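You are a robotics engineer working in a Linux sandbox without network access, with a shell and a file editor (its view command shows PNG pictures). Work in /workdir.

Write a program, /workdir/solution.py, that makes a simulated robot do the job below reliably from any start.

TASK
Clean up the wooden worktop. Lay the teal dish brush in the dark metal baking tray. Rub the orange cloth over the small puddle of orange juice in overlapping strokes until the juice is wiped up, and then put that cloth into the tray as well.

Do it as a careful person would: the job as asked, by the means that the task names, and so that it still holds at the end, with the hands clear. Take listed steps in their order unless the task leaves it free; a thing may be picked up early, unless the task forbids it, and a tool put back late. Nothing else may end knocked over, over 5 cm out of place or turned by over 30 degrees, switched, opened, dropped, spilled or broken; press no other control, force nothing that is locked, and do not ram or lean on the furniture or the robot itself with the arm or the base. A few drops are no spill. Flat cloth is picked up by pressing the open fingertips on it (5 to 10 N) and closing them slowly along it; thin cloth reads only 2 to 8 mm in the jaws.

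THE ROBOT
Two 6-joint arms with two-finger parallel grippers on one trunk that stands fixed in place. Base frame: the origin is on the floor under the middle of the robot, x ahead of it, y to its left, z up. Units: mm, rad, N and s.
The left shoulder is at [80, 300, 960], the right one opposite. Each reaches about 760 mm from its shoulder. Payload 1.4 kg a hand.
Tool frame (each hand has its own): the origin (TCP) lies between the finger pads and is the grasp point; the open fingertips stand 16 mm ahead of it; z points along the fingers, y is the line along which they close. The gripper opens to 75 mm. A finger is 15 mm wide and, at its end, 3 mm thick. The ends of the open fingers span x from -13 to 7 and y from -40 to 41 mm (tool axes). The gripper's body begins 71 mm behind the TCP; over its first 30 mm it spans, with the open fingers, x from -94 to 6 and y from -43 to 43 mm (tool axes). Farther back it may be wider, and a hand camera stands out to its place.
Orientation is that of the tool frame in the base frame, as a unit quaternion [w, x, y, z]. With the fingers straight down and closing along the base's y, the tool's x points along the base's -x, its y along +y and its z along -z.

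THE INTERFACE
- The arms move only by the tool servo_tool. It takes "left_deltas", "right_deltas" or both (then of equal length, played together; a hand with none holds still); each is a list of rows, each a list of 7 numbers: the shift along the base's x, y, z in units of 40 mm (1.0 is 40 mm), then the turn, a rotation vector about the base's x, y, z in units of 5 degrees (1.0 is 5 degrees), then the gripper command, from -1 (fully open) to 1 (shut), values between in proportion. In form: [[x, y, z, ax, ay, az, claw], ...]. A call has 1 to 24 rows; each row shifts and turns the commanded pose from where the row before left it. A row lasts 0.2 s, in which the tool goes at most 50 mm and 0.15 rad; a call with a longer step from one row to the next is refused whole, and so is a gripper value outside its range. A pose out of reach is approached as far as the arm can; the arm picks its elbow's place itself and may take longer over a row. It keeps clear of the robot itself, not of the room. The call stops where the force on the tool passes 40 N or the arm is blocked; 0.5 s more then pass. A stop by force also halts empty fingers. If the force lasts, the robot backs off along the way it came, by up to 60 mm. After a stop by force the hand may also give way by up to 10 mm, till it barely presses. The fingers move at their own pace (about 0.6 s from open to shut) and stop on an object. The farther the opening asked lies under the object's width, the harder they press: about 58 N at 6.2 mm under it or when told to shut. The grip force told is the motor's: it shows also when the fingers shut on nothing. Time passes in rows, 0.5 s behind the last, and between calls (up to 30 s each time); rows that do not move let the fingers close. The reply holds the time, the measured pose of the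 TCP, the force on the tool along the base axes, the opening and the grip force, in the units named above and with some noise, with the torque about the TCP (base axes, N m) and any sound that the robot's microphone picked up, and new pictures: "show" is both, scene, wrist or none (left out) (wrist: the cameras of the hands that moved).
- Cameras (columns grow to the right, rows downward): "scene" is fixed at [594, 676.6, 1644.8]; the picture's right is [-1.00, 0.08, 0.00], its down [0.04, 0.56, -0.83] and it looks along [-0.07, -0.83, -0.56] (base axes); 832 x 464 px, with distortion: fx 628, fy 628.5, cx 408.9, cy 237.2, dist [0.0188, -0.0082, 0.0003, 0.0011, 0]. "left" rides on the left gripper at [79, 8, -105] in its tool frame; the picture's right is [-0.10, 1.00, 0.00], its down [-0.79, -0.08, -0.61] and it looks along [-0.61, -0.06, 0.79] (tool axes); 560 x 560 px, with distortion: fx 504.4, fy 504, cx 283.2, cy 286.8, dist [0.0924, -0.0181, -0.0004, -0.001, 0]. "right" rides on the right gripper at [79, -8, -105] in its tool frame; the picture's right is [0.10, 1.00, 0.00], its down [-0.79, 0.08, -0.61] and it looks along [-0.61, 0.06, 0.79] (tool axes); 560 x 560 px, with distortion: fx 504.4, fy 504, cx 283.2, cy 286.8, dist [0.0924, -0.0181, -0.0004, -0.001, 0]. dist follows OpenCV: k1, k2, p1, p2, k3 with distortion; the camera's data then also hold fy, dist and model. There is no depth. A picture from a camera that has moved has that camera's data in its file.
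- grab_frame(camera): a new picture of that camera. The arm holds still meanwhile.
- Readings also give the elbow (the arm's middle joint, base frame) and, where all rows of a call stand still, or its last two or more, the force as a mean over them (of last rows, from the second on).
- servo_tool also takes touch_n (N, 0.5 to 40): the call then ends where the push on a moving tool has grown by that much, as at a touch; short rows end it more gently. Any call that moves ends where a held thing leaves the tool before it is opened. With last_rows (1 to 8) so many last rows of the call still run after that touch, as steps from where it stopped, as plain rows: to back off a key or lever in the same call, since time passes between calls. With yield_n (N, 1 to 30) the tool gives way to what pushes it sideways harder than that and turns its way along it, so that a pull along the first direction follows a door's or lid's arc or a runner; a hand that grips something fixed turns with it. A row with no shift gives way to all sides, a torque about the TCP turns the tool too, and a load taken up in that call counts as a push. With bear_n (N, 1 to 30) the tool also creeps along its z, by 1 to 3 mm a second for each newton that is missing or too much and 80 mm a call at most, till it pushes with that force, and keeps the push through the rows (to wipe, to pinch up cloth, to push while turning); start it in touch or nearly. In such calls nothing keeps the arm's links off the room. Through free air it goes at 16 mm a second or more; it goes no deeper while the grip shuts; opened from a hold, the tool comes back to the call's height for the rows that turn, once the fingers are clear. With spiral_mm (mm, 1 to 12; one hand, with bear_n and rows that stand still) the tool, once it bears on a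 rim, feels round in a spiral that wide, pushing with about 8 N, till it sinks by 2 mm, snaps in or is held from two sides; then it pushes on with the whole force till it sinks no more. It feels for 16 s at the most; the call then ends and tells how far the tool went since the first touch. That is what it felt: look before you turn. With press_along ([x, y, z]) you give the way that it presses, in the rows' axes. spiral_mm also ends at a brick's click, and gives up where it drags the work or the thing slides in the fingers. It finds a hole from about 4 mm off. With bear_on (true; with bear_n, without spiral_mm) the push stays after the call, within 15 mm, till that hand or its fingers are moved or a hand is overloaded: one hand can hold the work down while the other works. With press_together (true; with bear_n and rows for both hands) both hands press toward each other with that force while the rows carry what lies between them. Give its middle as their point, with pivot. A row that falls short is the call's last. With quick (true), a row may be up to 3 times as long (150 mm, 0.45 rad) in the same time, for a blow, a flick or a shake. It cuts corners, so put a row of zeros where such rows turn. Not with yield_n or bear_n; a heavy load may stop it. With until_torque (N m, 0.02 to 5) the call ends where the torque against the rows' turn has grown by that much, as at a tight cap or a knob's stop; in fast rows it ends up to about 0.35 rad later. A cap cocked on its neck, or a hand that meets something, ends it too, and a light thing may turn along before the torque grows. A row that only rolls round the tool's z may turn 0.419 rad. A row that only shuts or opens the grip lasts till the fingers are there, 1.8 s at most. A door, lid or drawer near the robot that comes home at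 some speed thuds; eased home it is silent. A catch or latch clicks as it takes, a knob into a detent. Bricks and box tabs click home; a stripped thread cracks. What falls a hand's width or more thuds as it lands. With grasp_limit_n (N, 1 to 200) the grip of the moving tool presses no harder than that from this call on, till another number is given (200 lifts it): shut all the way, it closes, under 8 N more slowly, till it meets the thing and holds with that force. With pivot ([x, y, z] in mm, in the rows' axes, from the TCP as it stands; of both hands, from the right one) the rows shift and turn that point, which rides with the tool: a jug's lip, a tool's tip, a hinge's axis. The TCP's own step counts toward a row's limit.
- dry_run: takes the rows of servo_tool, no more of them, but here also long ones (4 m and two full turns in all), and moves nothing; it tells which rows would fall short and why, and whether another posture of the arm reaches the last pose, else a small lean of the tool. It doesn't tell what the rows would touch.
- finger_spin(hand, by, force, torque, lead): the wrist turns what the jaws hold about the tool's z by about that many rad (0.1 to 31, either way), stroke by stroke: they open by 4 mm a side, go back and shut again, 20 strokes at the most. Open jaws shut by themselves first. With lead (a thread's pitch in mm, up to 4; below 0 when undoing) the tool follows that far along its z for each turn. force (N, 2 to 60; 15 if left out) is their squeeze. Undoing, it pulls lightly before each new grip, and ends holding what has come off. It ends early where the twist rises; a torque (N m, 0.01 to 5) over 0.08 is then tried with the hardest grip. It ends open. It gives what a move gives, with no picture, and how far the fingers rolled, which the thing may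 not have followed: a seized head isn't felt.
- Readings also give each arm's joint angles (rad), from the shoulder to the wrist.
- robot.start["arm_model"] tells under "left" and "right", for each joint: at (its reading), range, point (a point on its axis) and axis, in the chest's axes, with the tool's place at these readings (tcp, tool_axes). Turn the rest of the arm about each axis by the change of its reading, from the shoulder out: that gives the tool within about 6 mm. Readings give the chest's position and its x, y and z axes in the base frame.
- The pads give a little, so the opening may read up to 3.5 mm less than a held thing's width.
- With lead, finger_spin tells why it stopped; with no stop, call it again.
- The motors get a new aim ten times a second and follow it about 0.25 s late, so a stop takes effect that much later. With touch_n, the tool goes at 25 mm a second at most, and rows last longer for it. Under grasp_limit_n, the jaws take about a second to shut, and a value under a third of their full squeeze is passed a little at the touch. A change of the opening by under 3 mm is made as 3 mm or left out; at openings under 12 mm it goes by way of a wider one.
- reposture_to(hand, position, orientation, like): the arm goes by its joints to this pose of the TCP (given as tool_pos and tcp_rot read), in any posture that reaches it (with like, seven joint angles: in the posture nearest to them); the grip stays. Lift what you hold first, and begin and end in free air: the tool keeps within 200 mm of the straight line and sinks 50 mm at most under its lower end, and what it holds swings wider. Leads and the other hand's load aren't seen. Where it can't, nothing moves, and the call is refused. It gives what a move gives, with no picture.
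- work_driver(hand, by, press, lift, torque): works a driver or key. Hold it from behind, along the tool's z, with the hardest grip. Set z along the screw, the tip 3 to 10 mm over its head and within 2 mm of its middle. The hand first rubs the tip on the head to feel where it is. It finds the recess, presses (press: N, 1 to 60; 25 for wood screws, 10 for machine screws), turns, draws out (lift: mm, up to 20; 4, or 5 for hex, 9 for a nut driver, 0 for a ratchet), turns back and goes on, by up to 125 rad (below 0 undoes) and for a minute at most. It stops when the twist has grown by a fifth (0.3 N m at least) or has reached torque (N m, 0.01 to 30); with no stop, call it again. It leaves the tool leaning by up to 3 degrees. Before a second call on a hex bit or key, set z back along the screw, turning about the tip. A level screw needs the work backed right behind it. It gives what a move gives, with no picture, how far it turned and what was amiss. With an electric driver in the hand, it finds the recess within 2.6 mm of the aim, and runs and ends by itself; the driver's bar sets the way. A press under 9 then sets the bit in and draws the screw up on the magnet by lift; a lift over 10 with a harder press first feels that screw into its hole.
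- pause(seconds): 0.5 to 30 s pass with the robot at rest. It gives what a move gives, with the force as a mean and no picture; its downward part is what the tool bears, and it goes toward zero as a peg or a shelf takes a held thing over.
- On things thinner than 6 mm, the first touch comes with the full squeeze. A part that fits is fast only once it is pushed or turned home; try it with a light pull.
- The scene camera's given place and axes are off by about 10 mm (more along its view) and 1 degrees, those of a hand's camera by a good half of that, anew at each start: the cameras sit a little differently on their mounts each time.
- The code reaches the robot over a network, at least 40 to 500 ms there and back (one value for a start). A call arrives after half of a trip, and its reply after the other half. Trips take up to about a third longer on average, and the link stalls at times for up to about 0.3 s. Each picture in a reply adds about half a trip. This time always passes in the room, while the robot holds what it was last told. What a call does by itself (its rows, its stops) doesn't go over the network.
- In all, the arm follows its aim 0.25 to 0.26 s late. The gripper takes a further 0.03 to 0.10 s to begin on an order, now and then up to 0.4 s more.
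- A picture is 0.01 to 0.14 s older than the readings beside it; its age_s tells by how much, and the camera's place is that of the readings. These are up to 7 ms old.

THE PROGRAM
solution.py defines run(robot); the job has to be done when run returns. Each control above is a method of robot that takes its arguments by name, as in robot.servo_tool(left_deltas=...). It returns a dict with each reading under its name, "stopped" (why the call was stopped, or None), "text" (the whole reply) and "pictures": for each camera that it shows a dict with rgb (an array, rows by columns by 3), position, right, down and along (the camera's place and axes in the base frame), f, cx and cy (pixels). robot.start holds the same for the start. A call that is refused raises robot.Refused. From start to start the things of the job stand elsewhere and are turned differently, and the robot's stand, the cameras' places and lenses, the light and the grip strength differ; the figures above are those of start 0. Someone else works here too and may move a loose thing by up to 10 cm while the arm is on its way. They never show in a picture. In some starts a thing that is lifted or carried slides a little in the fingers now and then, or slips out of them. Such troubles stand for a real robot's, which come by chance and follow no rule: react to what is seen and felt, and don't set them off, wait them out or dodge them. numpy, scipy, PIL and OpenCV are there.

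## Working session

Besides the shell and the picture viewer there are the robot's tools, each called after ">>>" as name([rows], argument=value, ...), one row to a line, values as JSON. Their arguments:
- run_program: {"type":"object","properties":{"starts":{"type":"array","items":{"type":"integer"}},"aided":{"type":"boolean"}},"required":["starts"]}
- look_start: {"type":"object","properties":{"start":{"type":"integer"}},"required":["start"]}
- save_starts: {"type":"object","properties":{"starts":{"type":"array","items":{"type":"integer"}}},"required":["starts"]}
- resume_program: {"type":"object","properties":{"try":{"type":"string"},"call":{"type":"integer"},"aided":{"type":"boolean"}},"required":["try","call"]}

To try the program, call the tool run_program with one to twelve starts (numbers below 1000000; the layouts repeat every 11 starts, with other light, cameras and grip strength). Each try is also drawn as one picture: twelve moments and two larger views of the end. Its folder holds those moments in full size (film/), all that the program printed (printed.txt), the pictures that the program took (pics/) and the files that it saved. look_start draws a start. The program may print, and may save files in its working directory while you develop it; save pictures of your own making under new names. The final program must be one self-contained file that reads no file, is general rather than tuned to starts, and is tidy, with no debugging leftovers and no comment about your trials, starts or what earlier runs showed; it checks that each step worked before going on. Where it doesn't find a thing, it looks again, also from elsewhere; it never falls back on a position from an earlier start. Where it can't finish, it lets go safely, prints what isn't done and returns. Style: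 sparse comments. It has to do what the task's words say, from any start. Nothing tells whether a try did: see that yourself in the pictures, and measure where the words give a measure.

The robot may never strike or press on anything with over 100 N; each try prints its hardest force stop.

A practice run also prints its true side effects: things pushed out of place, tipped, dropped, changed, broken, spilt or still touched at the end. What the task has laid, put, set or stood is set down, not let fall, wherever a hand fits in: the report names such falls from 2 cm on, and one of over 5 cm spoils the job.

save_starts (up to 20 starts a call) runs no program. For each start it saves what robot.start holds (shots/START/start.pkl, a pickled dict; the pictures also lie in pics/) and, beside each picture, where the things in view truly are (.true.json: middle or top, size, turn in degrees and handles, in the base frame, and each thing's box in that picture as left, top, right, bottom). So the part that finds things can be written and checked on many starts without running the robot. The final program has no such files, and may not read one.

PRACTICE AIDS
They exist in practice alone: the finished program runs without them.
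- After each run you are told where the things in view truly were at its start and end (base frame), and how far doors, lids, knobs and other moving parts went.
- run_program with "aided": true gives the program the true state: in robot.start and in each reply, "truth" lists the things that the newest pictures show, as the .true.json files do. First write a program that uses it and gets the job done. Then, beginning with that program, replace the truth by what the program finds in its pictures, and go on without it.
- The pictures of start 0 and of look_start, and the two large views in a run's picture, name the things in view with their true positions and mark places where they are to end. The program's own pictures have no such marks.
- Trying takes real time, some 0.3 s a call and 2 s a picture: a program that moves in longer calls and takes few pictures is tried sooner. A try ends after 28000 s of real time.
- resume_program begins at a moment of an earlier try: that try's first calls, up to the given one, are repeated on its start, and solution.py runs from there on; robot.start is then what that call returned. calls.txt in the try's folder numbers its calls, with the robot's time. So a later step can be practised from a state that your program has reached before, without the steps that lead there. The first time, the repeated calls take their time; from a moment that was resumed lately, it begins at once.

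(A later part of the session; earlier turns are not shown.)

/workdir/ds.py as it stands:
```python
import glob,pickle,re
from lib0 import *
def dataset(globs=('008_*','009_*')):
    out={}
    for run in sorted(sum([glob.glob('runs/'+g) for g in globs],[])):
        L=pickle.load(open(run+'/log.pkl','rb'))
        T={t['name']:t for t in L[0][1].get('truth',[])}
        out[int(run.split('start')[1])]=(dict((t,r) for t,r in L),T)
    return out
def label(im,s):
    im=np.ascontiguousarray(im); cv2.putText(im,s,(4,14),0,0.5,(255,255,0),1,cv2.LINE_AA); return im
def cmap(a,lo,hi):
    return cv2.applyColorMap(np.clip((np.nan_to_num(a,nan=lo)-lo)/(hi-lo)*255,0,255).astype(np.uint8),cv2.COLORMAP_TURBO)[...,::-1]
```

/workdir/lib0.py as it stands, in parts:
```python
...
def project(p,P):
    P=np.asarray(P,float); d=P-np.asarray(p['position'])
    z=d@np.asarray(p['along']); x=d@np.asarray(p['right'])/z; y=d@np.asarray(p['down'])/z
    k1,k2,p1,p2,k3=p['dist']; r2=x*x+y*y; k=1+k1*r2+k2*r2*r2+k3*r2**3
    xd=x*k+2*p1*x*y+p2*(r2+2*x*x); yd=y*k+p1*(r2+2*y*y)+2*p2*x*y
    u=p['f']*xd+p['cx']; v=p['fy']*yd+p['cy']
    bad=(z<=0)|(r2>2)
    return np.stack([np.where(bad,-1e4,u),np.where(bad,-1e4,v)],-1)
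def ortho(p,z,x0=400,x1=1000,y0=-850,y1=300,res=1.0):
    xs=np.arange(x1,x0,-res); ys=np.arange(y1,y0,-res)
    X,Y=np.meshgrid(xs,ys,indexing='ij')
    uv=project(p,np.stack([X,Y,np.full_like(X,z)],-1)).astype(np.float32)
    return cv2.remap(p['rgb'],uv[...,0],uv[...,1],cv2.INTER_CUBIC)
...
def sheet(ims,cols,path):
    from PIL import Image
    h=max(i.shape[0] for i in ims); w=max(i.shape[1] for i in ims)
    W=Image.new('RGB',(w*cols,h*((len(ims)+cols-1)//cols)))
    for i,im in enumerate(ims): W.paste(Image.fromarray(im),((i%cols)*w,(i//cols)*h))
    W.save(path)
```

View /workdir/pics/s1.png

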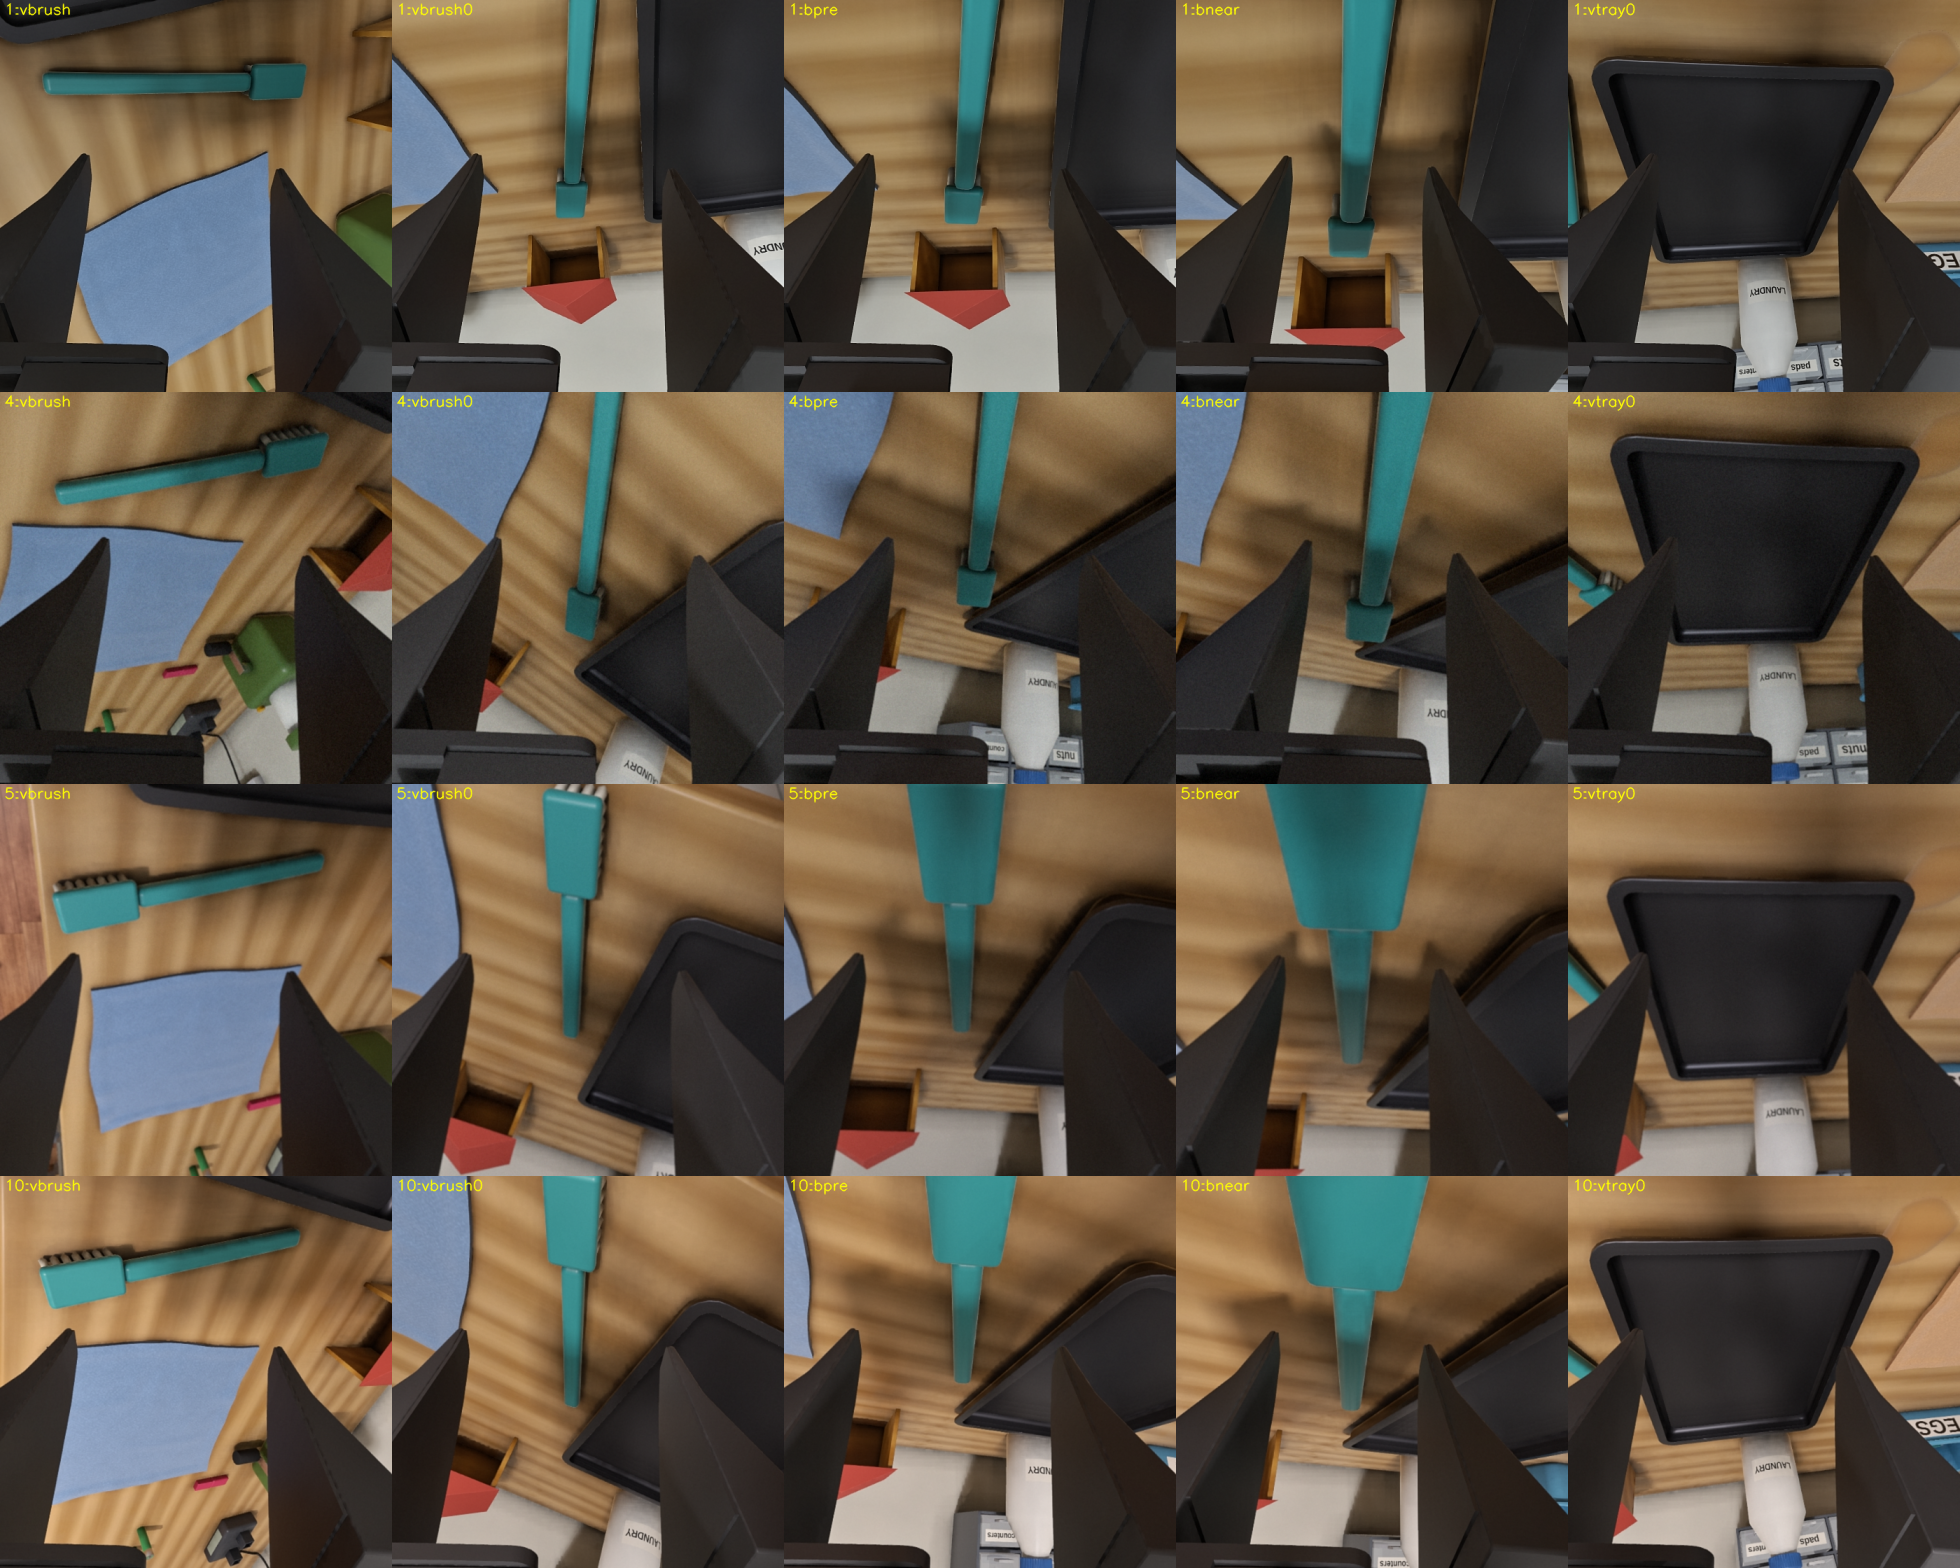

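View /workdir/pics/s2.png

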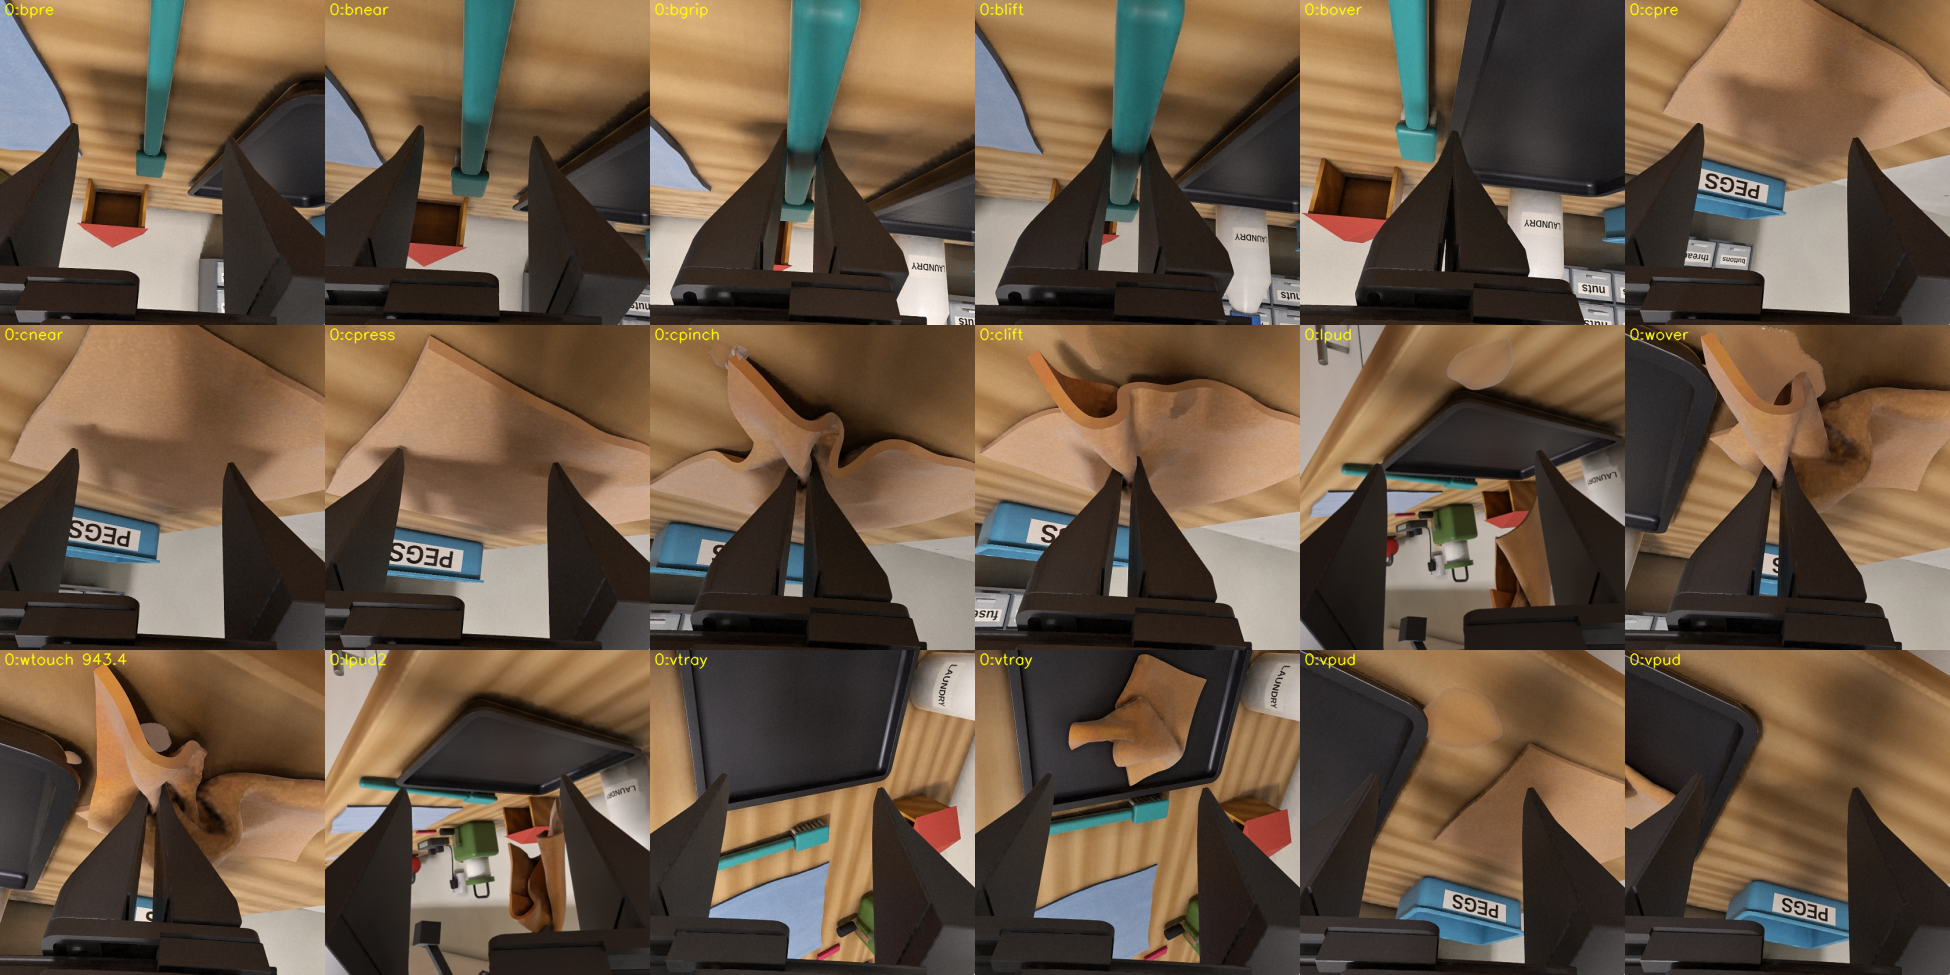

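```bash
cd /workdir && cat > t2.py <<'E'
from ds import *
import sys
D=dataset()
ims=[]
for s in map(int,sys.argv[2].split(',')):
  L,T=D[s]
  for tc in sys.argv[1].split(','):
    tag,cam=tc.split(':')
    p=L[tag]['pictures'][cam]; tr=T['baking tray']['centre']
    o0=ortho(p,920,tr[0]-230,tr[0]-70,tr[1]+60,tr[1]+220,1.0)
    o=cv2.GaussianBlur(o0.astype(np.float32),(0,0),1.0)
    l=np.log(o+4)
    sat=l[...,0]-l[...,2]
    h=(l[...,0]-l[...,1])/np.maximum(sat,0.05)
    ok=(sat>0.3)&(o[...,0]>50)
    if not ok.any(): continue
    ims.append(label(o0,'%d %s'%(s,tag)))
    for f,r in ((l[...,0],0.3),(sat,0.2),(h,0.08)):
        ims.append(cmap(np.where(ok,f-np.median(f[ok]),-1),-r,r))
sheet(ims,12,'pics/a.png')
E
python3 t2.py vpud:right,vcloth:right,lpud:left 1,2,4,5,7,11,14,35,8,9
```

```text
(no output)
```

View /workdir/pics/a.png

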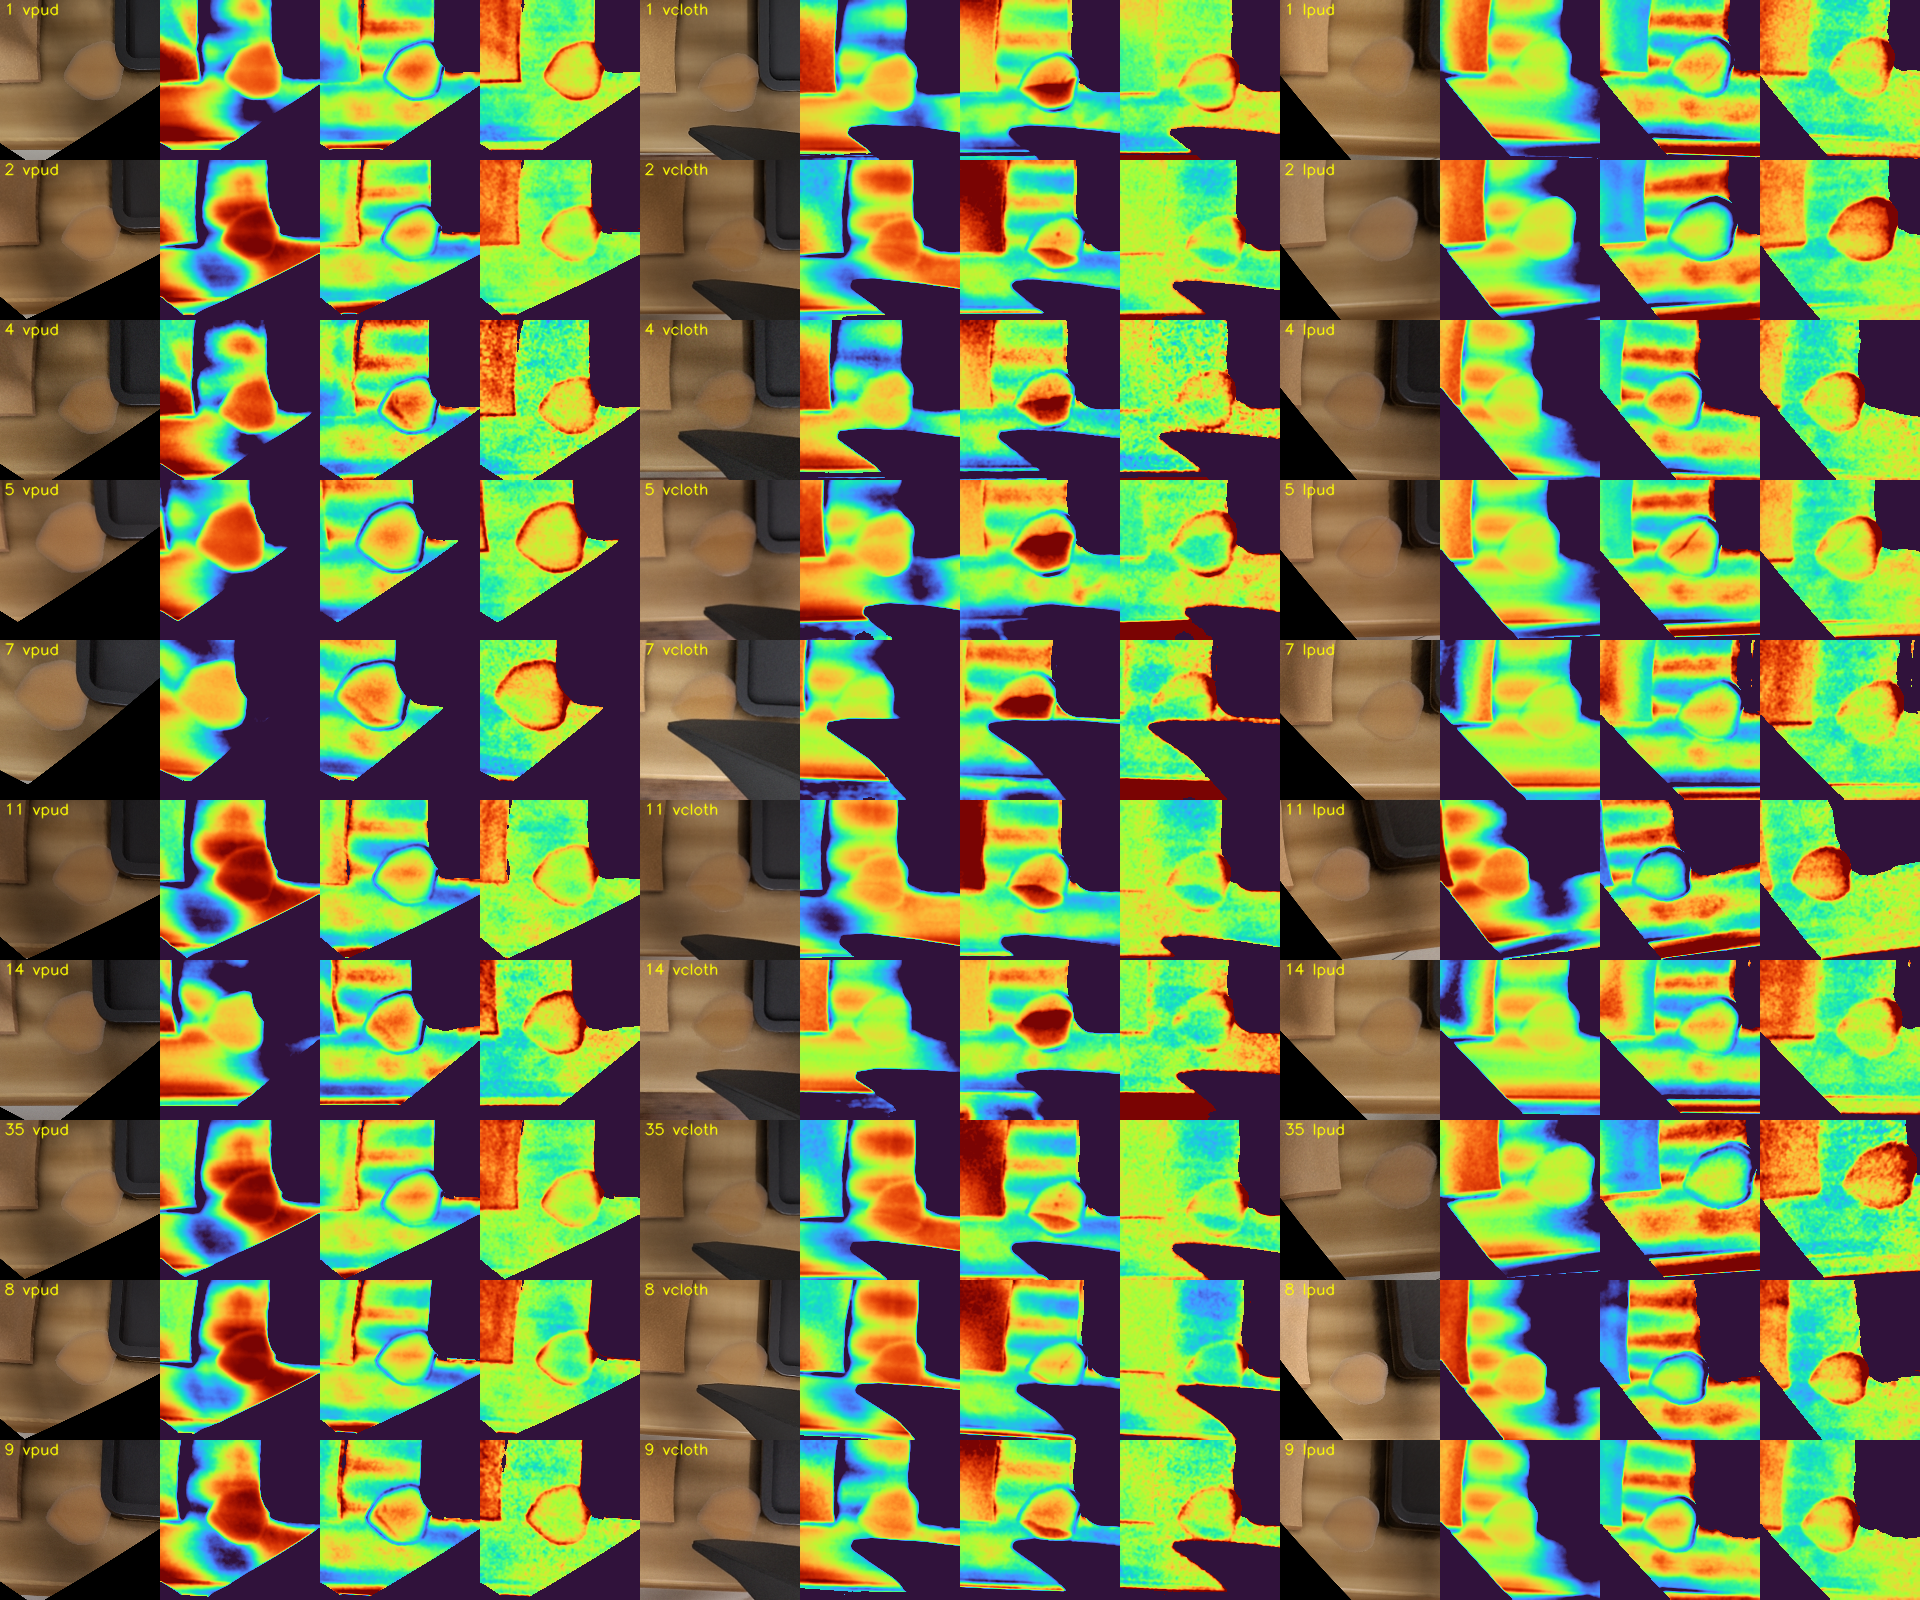

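```bash
cd /workdir && cat > t3.py <<'E'
from ds import *
import sys
D=dataset()
ims=[]
def feats(o):
    l=np.log(o+4); sat=l[...,0]-l[...,2]; h=(l[...,0]-l[...,1])/np.maximum(sat,0.05)
    return l,sat,h,(sat>0.3)&(o[...,0]>40)&(h>0.25)&(h<0.55)
for s,(L,T) in D.items():
  out=[]
  for tag in ('vbrush0','vtray0','vpud','vcloth0','cpre'):
    p=L[tag]['pictures']['right']
    o=cv2.GaussianBlur(p['rgb'].astype(np.float32),(0,0),3)
    l,sat,h,ok=feats(o); out.append('%.3f %.3f'%tuple(np.percentile(h[ok],[20,50])))
    if tag=='vbrush0': h0=np.median(h[ok])
    if tag in('vcloth0','cpre'):
        tr=T['baking tray']['centre']
        o=cv2.GaussianBlur(ortho(p,920,tr[0]-240,tr[0]+120,tr[1]+80,tr[1]+440,1.2).astype(np.float32),(0,0),2)
        l,sat,h,ok=feats(o)
        ims.append(label(cmap(np.where(ok,(h-h0)*sat,-1),-0.06,0.06),'%d %s'%(s,tag)))
  print(s,out)
sheet(ims,6,'pics/a.png')
E
python3 t3.py
```

```text
1 ['0.335 0.353', '0.348 0.367', '0.364 0.384', '0.347 0.382', '0.362 0.419']
2 ['0.360 0.375', '0.374 0.388', '0.385 0.396', '0.372 0.393', '0.382 0.434']
4 ['0.346 0.360', '0.352 0.371', '0.369 0.387', '0.357 0.389', '0.374 0.424']
5 ['0.382 0.395', '0.389 0.408', '0.405 0.429', '0.391 0.419', '0.401 0.454']
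6 ['0.383 0.399', '0.388 0.410', '0.401 0.422', '0.393 0.415', '0.400 0.442']
7 ['0.353 0.372', '0.341 0.368', '0.369 0.395', '0.353 0.384', '0.371 0.436']
10 ['0.385 0.400', '0.388 0.409', '0.395 0.418', '0.387 0.423', '0.401 0.469']
11 ['0.377 0.390', '0.390 0.408', '0.401 0.413', '0.390 0.419', '0.402 0.457']
14 ['0.374 0.393', '0.378 0.399', '0.390 0.413', '0.382 0.407', '0.392 0.435']
23 ['0.349 0.367', '0.360 0.379', '0.376 0.396', '0.359 0.391', '0.373 0.432']
35 ['0.361 0.376', '0.379 0.393', '0.388 0.401', '0.376 0.404', '0.390 0.449']
49 ['0.383 0.396', '0.388 0.406', '0.402 0.422', '0.391 0.415', '0.398 0.445']
8 ['0.367 0.382', '0.373 0.398', '0.394 0.409', '0.376 0.412', '0.393 0.451']
9 ['0.390 0.403', '0.395 0.413', '0.411 0.425', '0.399 0.426', '0.410 0.477']
```

View /workdir/pics/a.png

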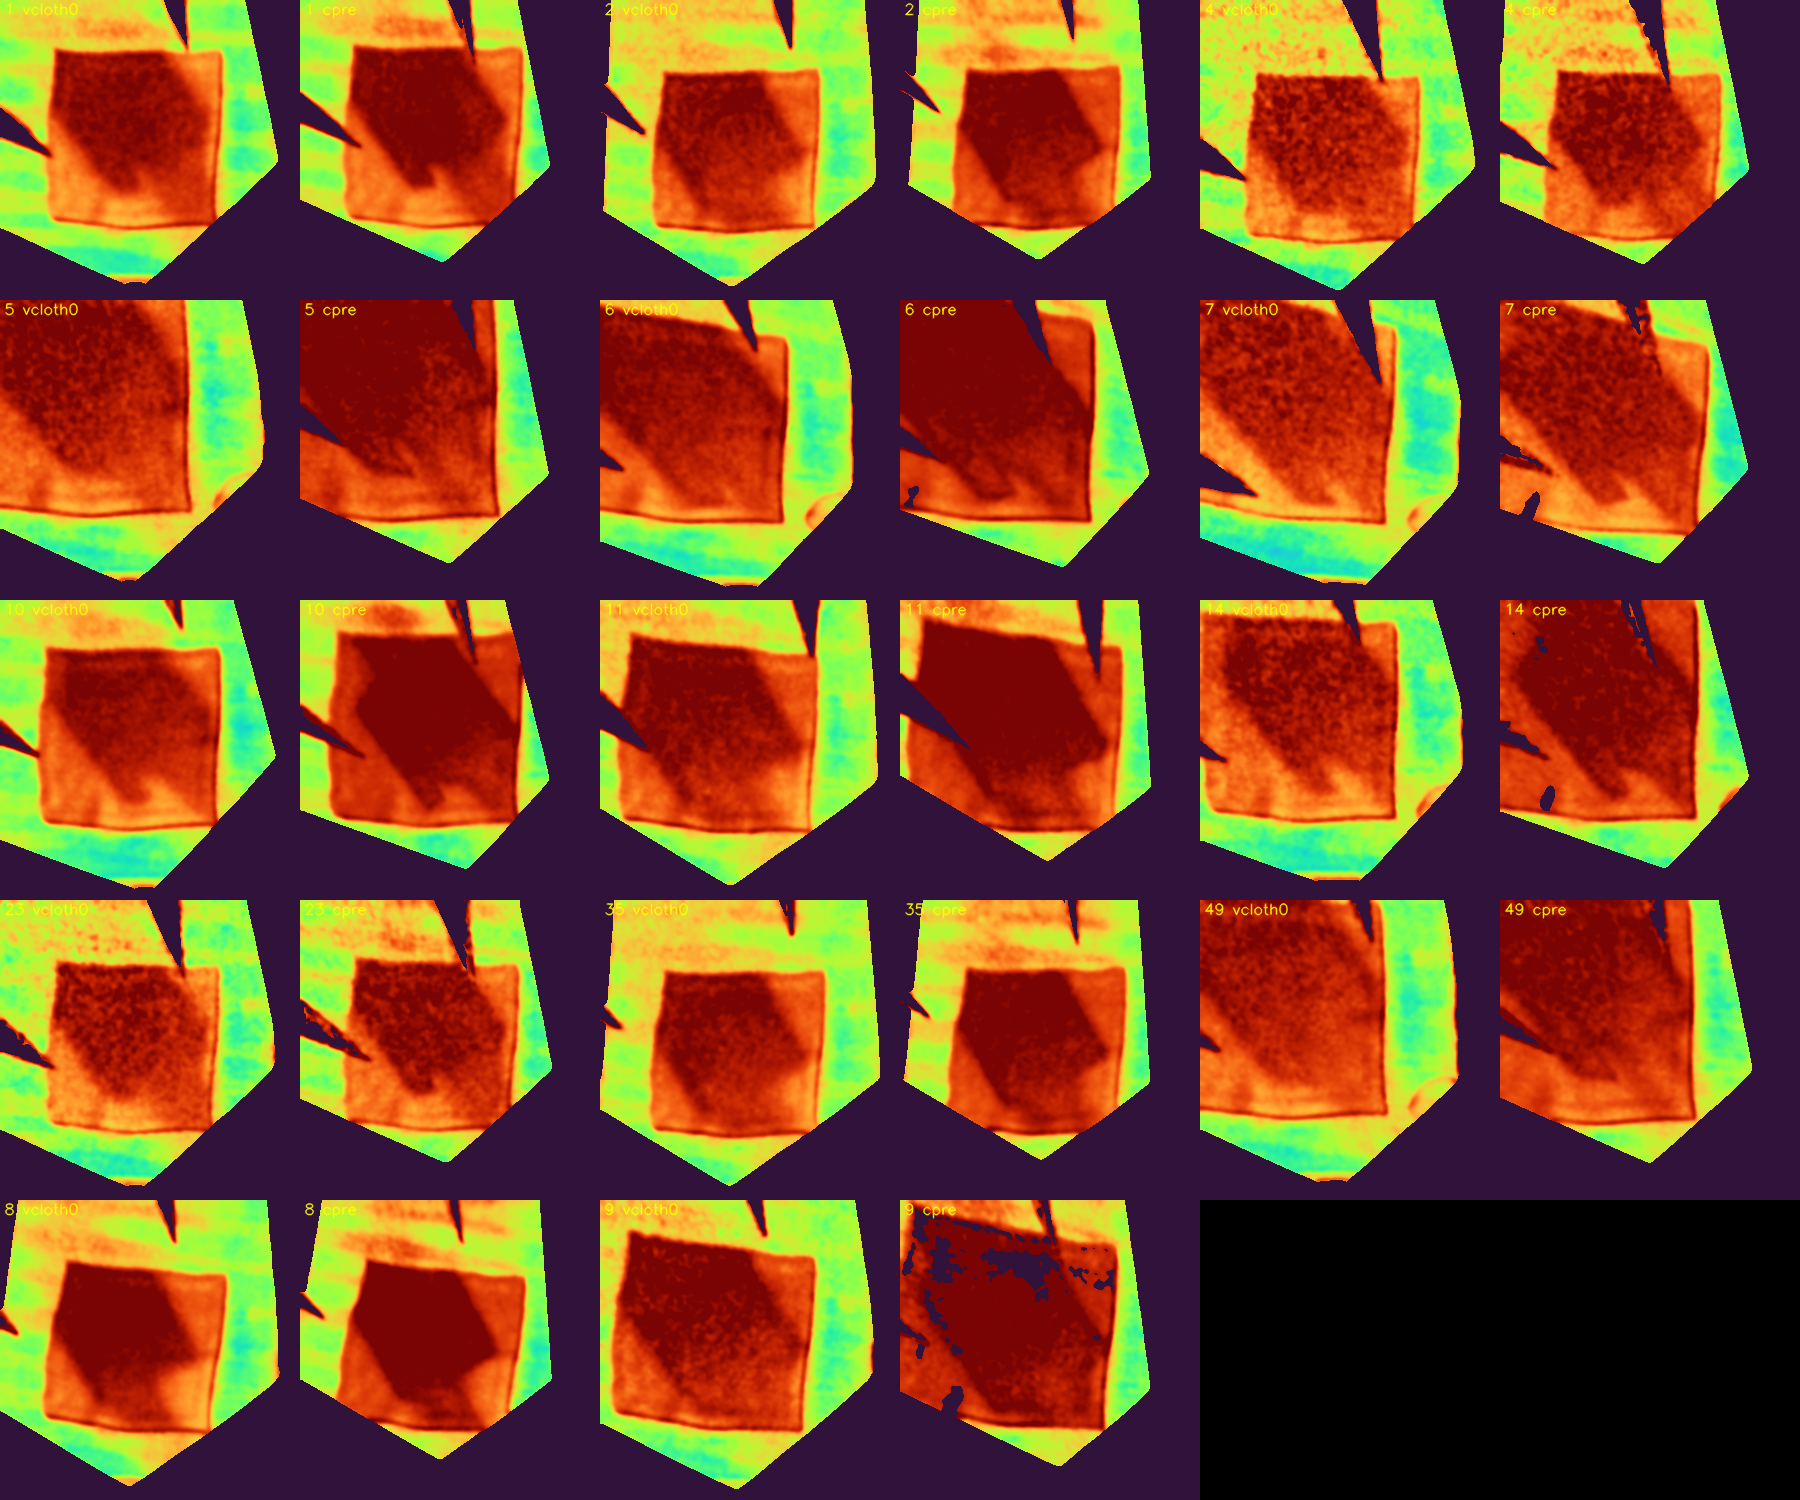

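```bash
cd /workdir && cat > t4.py <<'E'
from ds import *
from scipy.spatial.transform import Rotation as Ro
D=dataset()
ims=[]
for s,(L,T) in D.items():
  for tag,h in (('vtray0','right'),('bnear','right'),('lpud','left')):
    r=L[tag]; p=r['pictures'][h]; pos=np.array(r[h+'_tool_pos']); R=Ro.from_quat(np.roll(r[h+'_tcp_rot'],-1)).as_matrix(); w=r[h+'_width']
    im=p['rgb'].copy()
    for sd in (-1,1):
        P=np.array([(x,sd*(w/2+y),z) for x,y,z in ((10,-8,26),(10,10,26),(0,-8,-70),(28,45,-45),(0,45,-70))])
        d=(pos+P@R.T-p['position'])@np.array([p['right'],p['down'],p['along']]).T
        uv=d[:,:2]/d[:,2:]*p['f']+[p['cx'],p['cy']]
        cv2.polylines(im,[cv2.convexHull(uv.astype(np.int32))],True,(255,0,255),2)
    cv2.line(im,(0,425),(560,425),(255,0,255),2)
    ims.append(label(cv2.resize(im,None,fx=.38,fy=.38,interpolation=cv2.INTER_AREA),'%d'%s))
  print(s,[np.round(T[k]['size']) for k in ('dish brush','baking tray')],np.round(T['dish brush']['centre']),T['dish brush']['yaw'])
sheet(ims,9,'pics/a.png')
E
python3 t4.py
```

```text
1 [array([240.,  32.,  28.]), array([300., 200.,  20.])] [ 613. -376.  930.] -14.0
2 [array([240.,  32.,  28.]), array([300., 200.,  20.])] [ 614. -416.  930.] 170.0
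4 [array([240.,  32.,  28.]), array([300., 200.,  20.])] [ 590. -400.  930.] 25.0
5 [array([240.,  32.,  28.]), array([300., 200.,  20.])] [ 548. -376.  930.] -170.0
6 [array([240.,  32.,  28.]), array([300., 200.,  20.])] [ 593. -343.  930.] 164.0
7 [array([240.,  32.,  28.]), array([300., 200.,  20.])] [ 560. -368.  930.] -180.0
10 [array([240.,  32.,  28.]), array([300., 200.,  20.])] [ 560. -333.  930.] -162.0
11 [array([240.,  32.,  28.]), array([300., 200.,  20.])] [ 598. -449.  930.] 4.0
14 [array([240.,  32.,  28.]), array([300., 200.,  20.])] [ 546. -343.  930.] 159.0
23 [array([240.,  32.,  28.]), array([300., 200.,  20.])] [ 613. -376.  930.] -14.0
35 [array([240.,  32.,  28.]), array([300., 200.,  20.])] [ 614. -416.  930.] 170.0
49 [array([240.,  32.,  28.]), array([300., 200.,  20.])] [ 548. -376.  930.] -170.0
8 [array([240.,  32.,  28.]), array([300., 200.,  20.])] [ 589. -465.  930.] 3.0
9 [array([240.,  32.,  28.]), array([300., 200.,  20.])] [ 565. -399.  929.] 2.0
```

View /workdir/pics/a.png

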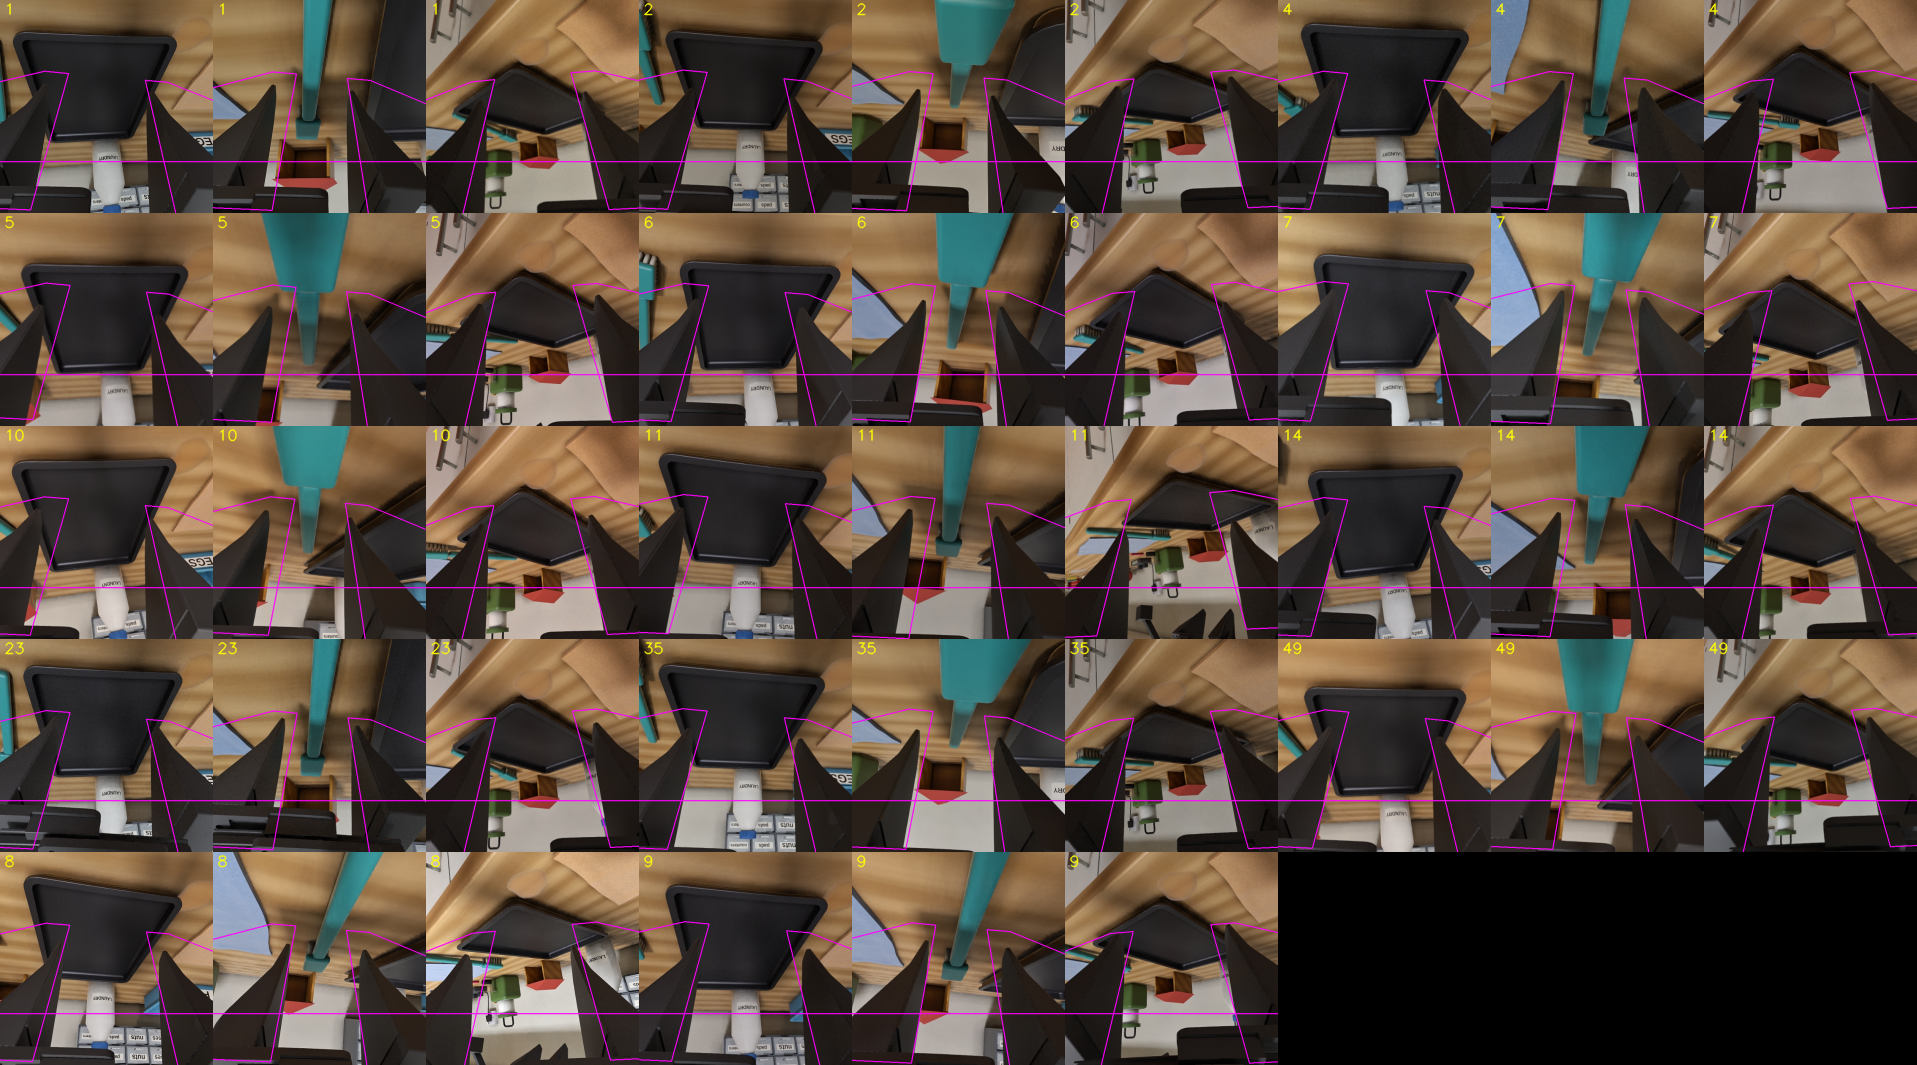

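```bash
cd /workdir && cat > t5.py <<'E'
from ds import *
D=dataset()
import collections
S=collections.defaultdict(list)
for s,(L,T) in D.items():
    tr=np.array(T['baking tray']['centre']); br=np.array(T['dish brush']['centre'])
    for tag,cam in (('up','scene'),('vtray','right'),('vbrush','right'),('vpud','right'),('vtray0','right')):
        p=L[tag]['pictures'][cam]; o=cv2.GaussianBlur(p['rgb'].astype(np.float32),(0,0),1); l=np.log(o+6)
        m=(l[...,1]-l[...,0]>0.25)&(o[...,1]>40)
        n,lab,st,_=cv2.connectedComponentsWithStats(m.astype(np.uint8))
        u=project(p,[br[0],br[1],943]).astype(int)
        for i in range(1,n):
            if st[i,4]<150: continue
            mm=lab==i; d=np.abs(np.argwhere(mm)[:,::-1]-u).max(1).min()
            S[cam,'brush' if d<25 else 'other'].append((*np.median(l[mm][:,1]-l[mm][:,0],0)[None],*np.percentile(l[mm][:,1]-l[mm][:,2],[5,50,95])))
        if tag in('up','vtray','vtray0'):
            t=ortho(p,930,tr[0]-120,tr[0]+120,tr[1]-70,tr[1]+70,4).astype(float).reshape(-1,3); lt=np.log(t+6)
            w=(l[...,0]-l[...,2]>0.35)&(o[...,0]>45)
            S[cam,'tray'].append((*np.percentile(t.max(1),[50,98]),*np.percentile(lt[:,0]-lt[:,2],[50,95]),*np.percentile(o[w][:,0],[5,50]),np.median(l[w][:,0]-l[w][:,2])))
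np.set_printoptions(precision=2,suppress=True,linewidth=150)
for k,v in S.items():
    v=np.array(v); print(k,len(v)); print(np.percentile(v,[0,50,100],axis=0))
    if k[1]=='other': print(np.sort(v[:,2]))
E
python3 t5.py
```

```text
('scene', 'other') 50
[[ 0.26 -0.53 -0.5  -0.38]
 [ 0.49 -0.44 -0.25 -0.04]
 [ 0.59  0.58  0.61  0.77]]
[-0.5  -0.5  -0.49 -0.49 -0.49 -0.48 -0.48 -0.48 -0.47 -0.46 -0.45 -0.44 -0.44 -0.44 -0.44 -0.42 -0.41 -0.4  -0.4  -0.27 -0.27 -0.27 -0.27 -0.26
 -0.25 -0.25 -0.24 -0.23 -0.22 -0.22 -0.21 -0.21 -0.21 -0.21 -0.19 -0.14 -0.03  0.14  0.26  0.54  0.54  0.56  0.56  0.56  0.57  0.57  0.58  0.6
  0.6   0.61]
('scene', 'brush') 14
[[ 0.54 -0.04 -0.03  0.06]
 [ 0.66 -0.02  0.02  0.12]
 [ 0.8   0.01  0.05  0.16]]
('scene', 'tray') 14
[[ 32.    40.    -0.06  -0.03  66.1  123.55   0.54]
 [ 42.5   55.5    0.02   0.09  74.75 150.     0.61]
 [ 52.   143.02   0.1    0.38 113.85 177.07   0.71]]
('right', 'brush') 32
[[ 0.68 -0.04 -0.03  0.04]
 [ 0.77 -0.02 -0.01  0.1 ]
 [ 0.88  0.02  0.04  0.19]]
('right', 'other') 79
[[ 0.25 -0.52 -0.5  -0.4 ]
 [ 0.51 -0.03 -0.02  0.05]
 [ 1.28  0.64  0.67  0.82]]
[-0.5  -0.49 -0.48 -0.48 -0.47 -0.46 -0.45 -0.45 -0.25 -0.24 -0.24 -0.23 -0.23 -0.23 -0.23 -0.23 -0.23 -0.22 -0.22 -0.22 -0.22 -0.22 -0.21 -0.21
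 -0.21 -0.21 -0.21 -0.2  -0.2  -0.2  -0.19 -0.19 -0.19 -0.18 -0.18 -0.18 -0.16 -0.04 -0.03 -0.02 -0.02 -0.02 -0.01 -0.01 -0.    0.    0.01  0.01
  0.01  0.02  0.02  0.53  0.54  0.55  0.56  0.56  0.57  0.57  0.57  0.57  0.58  0.58  0.58  0.59  0.59  0.59  0.59  0.6   0.6   0.6   0.6   0.61
  0.62  0.62  0.62  0.63  0.64  0.64  0.67]
('right', 'tray') 28
[[ 31.    42.    -0.05   0.    59.52 115.16   0.54]
 [ 37.    56.     0.     0.05  69.95 141.69   0.62]
 [ 46.   101.04   0.08   0.13  93.01 171.99   0.71]]
```

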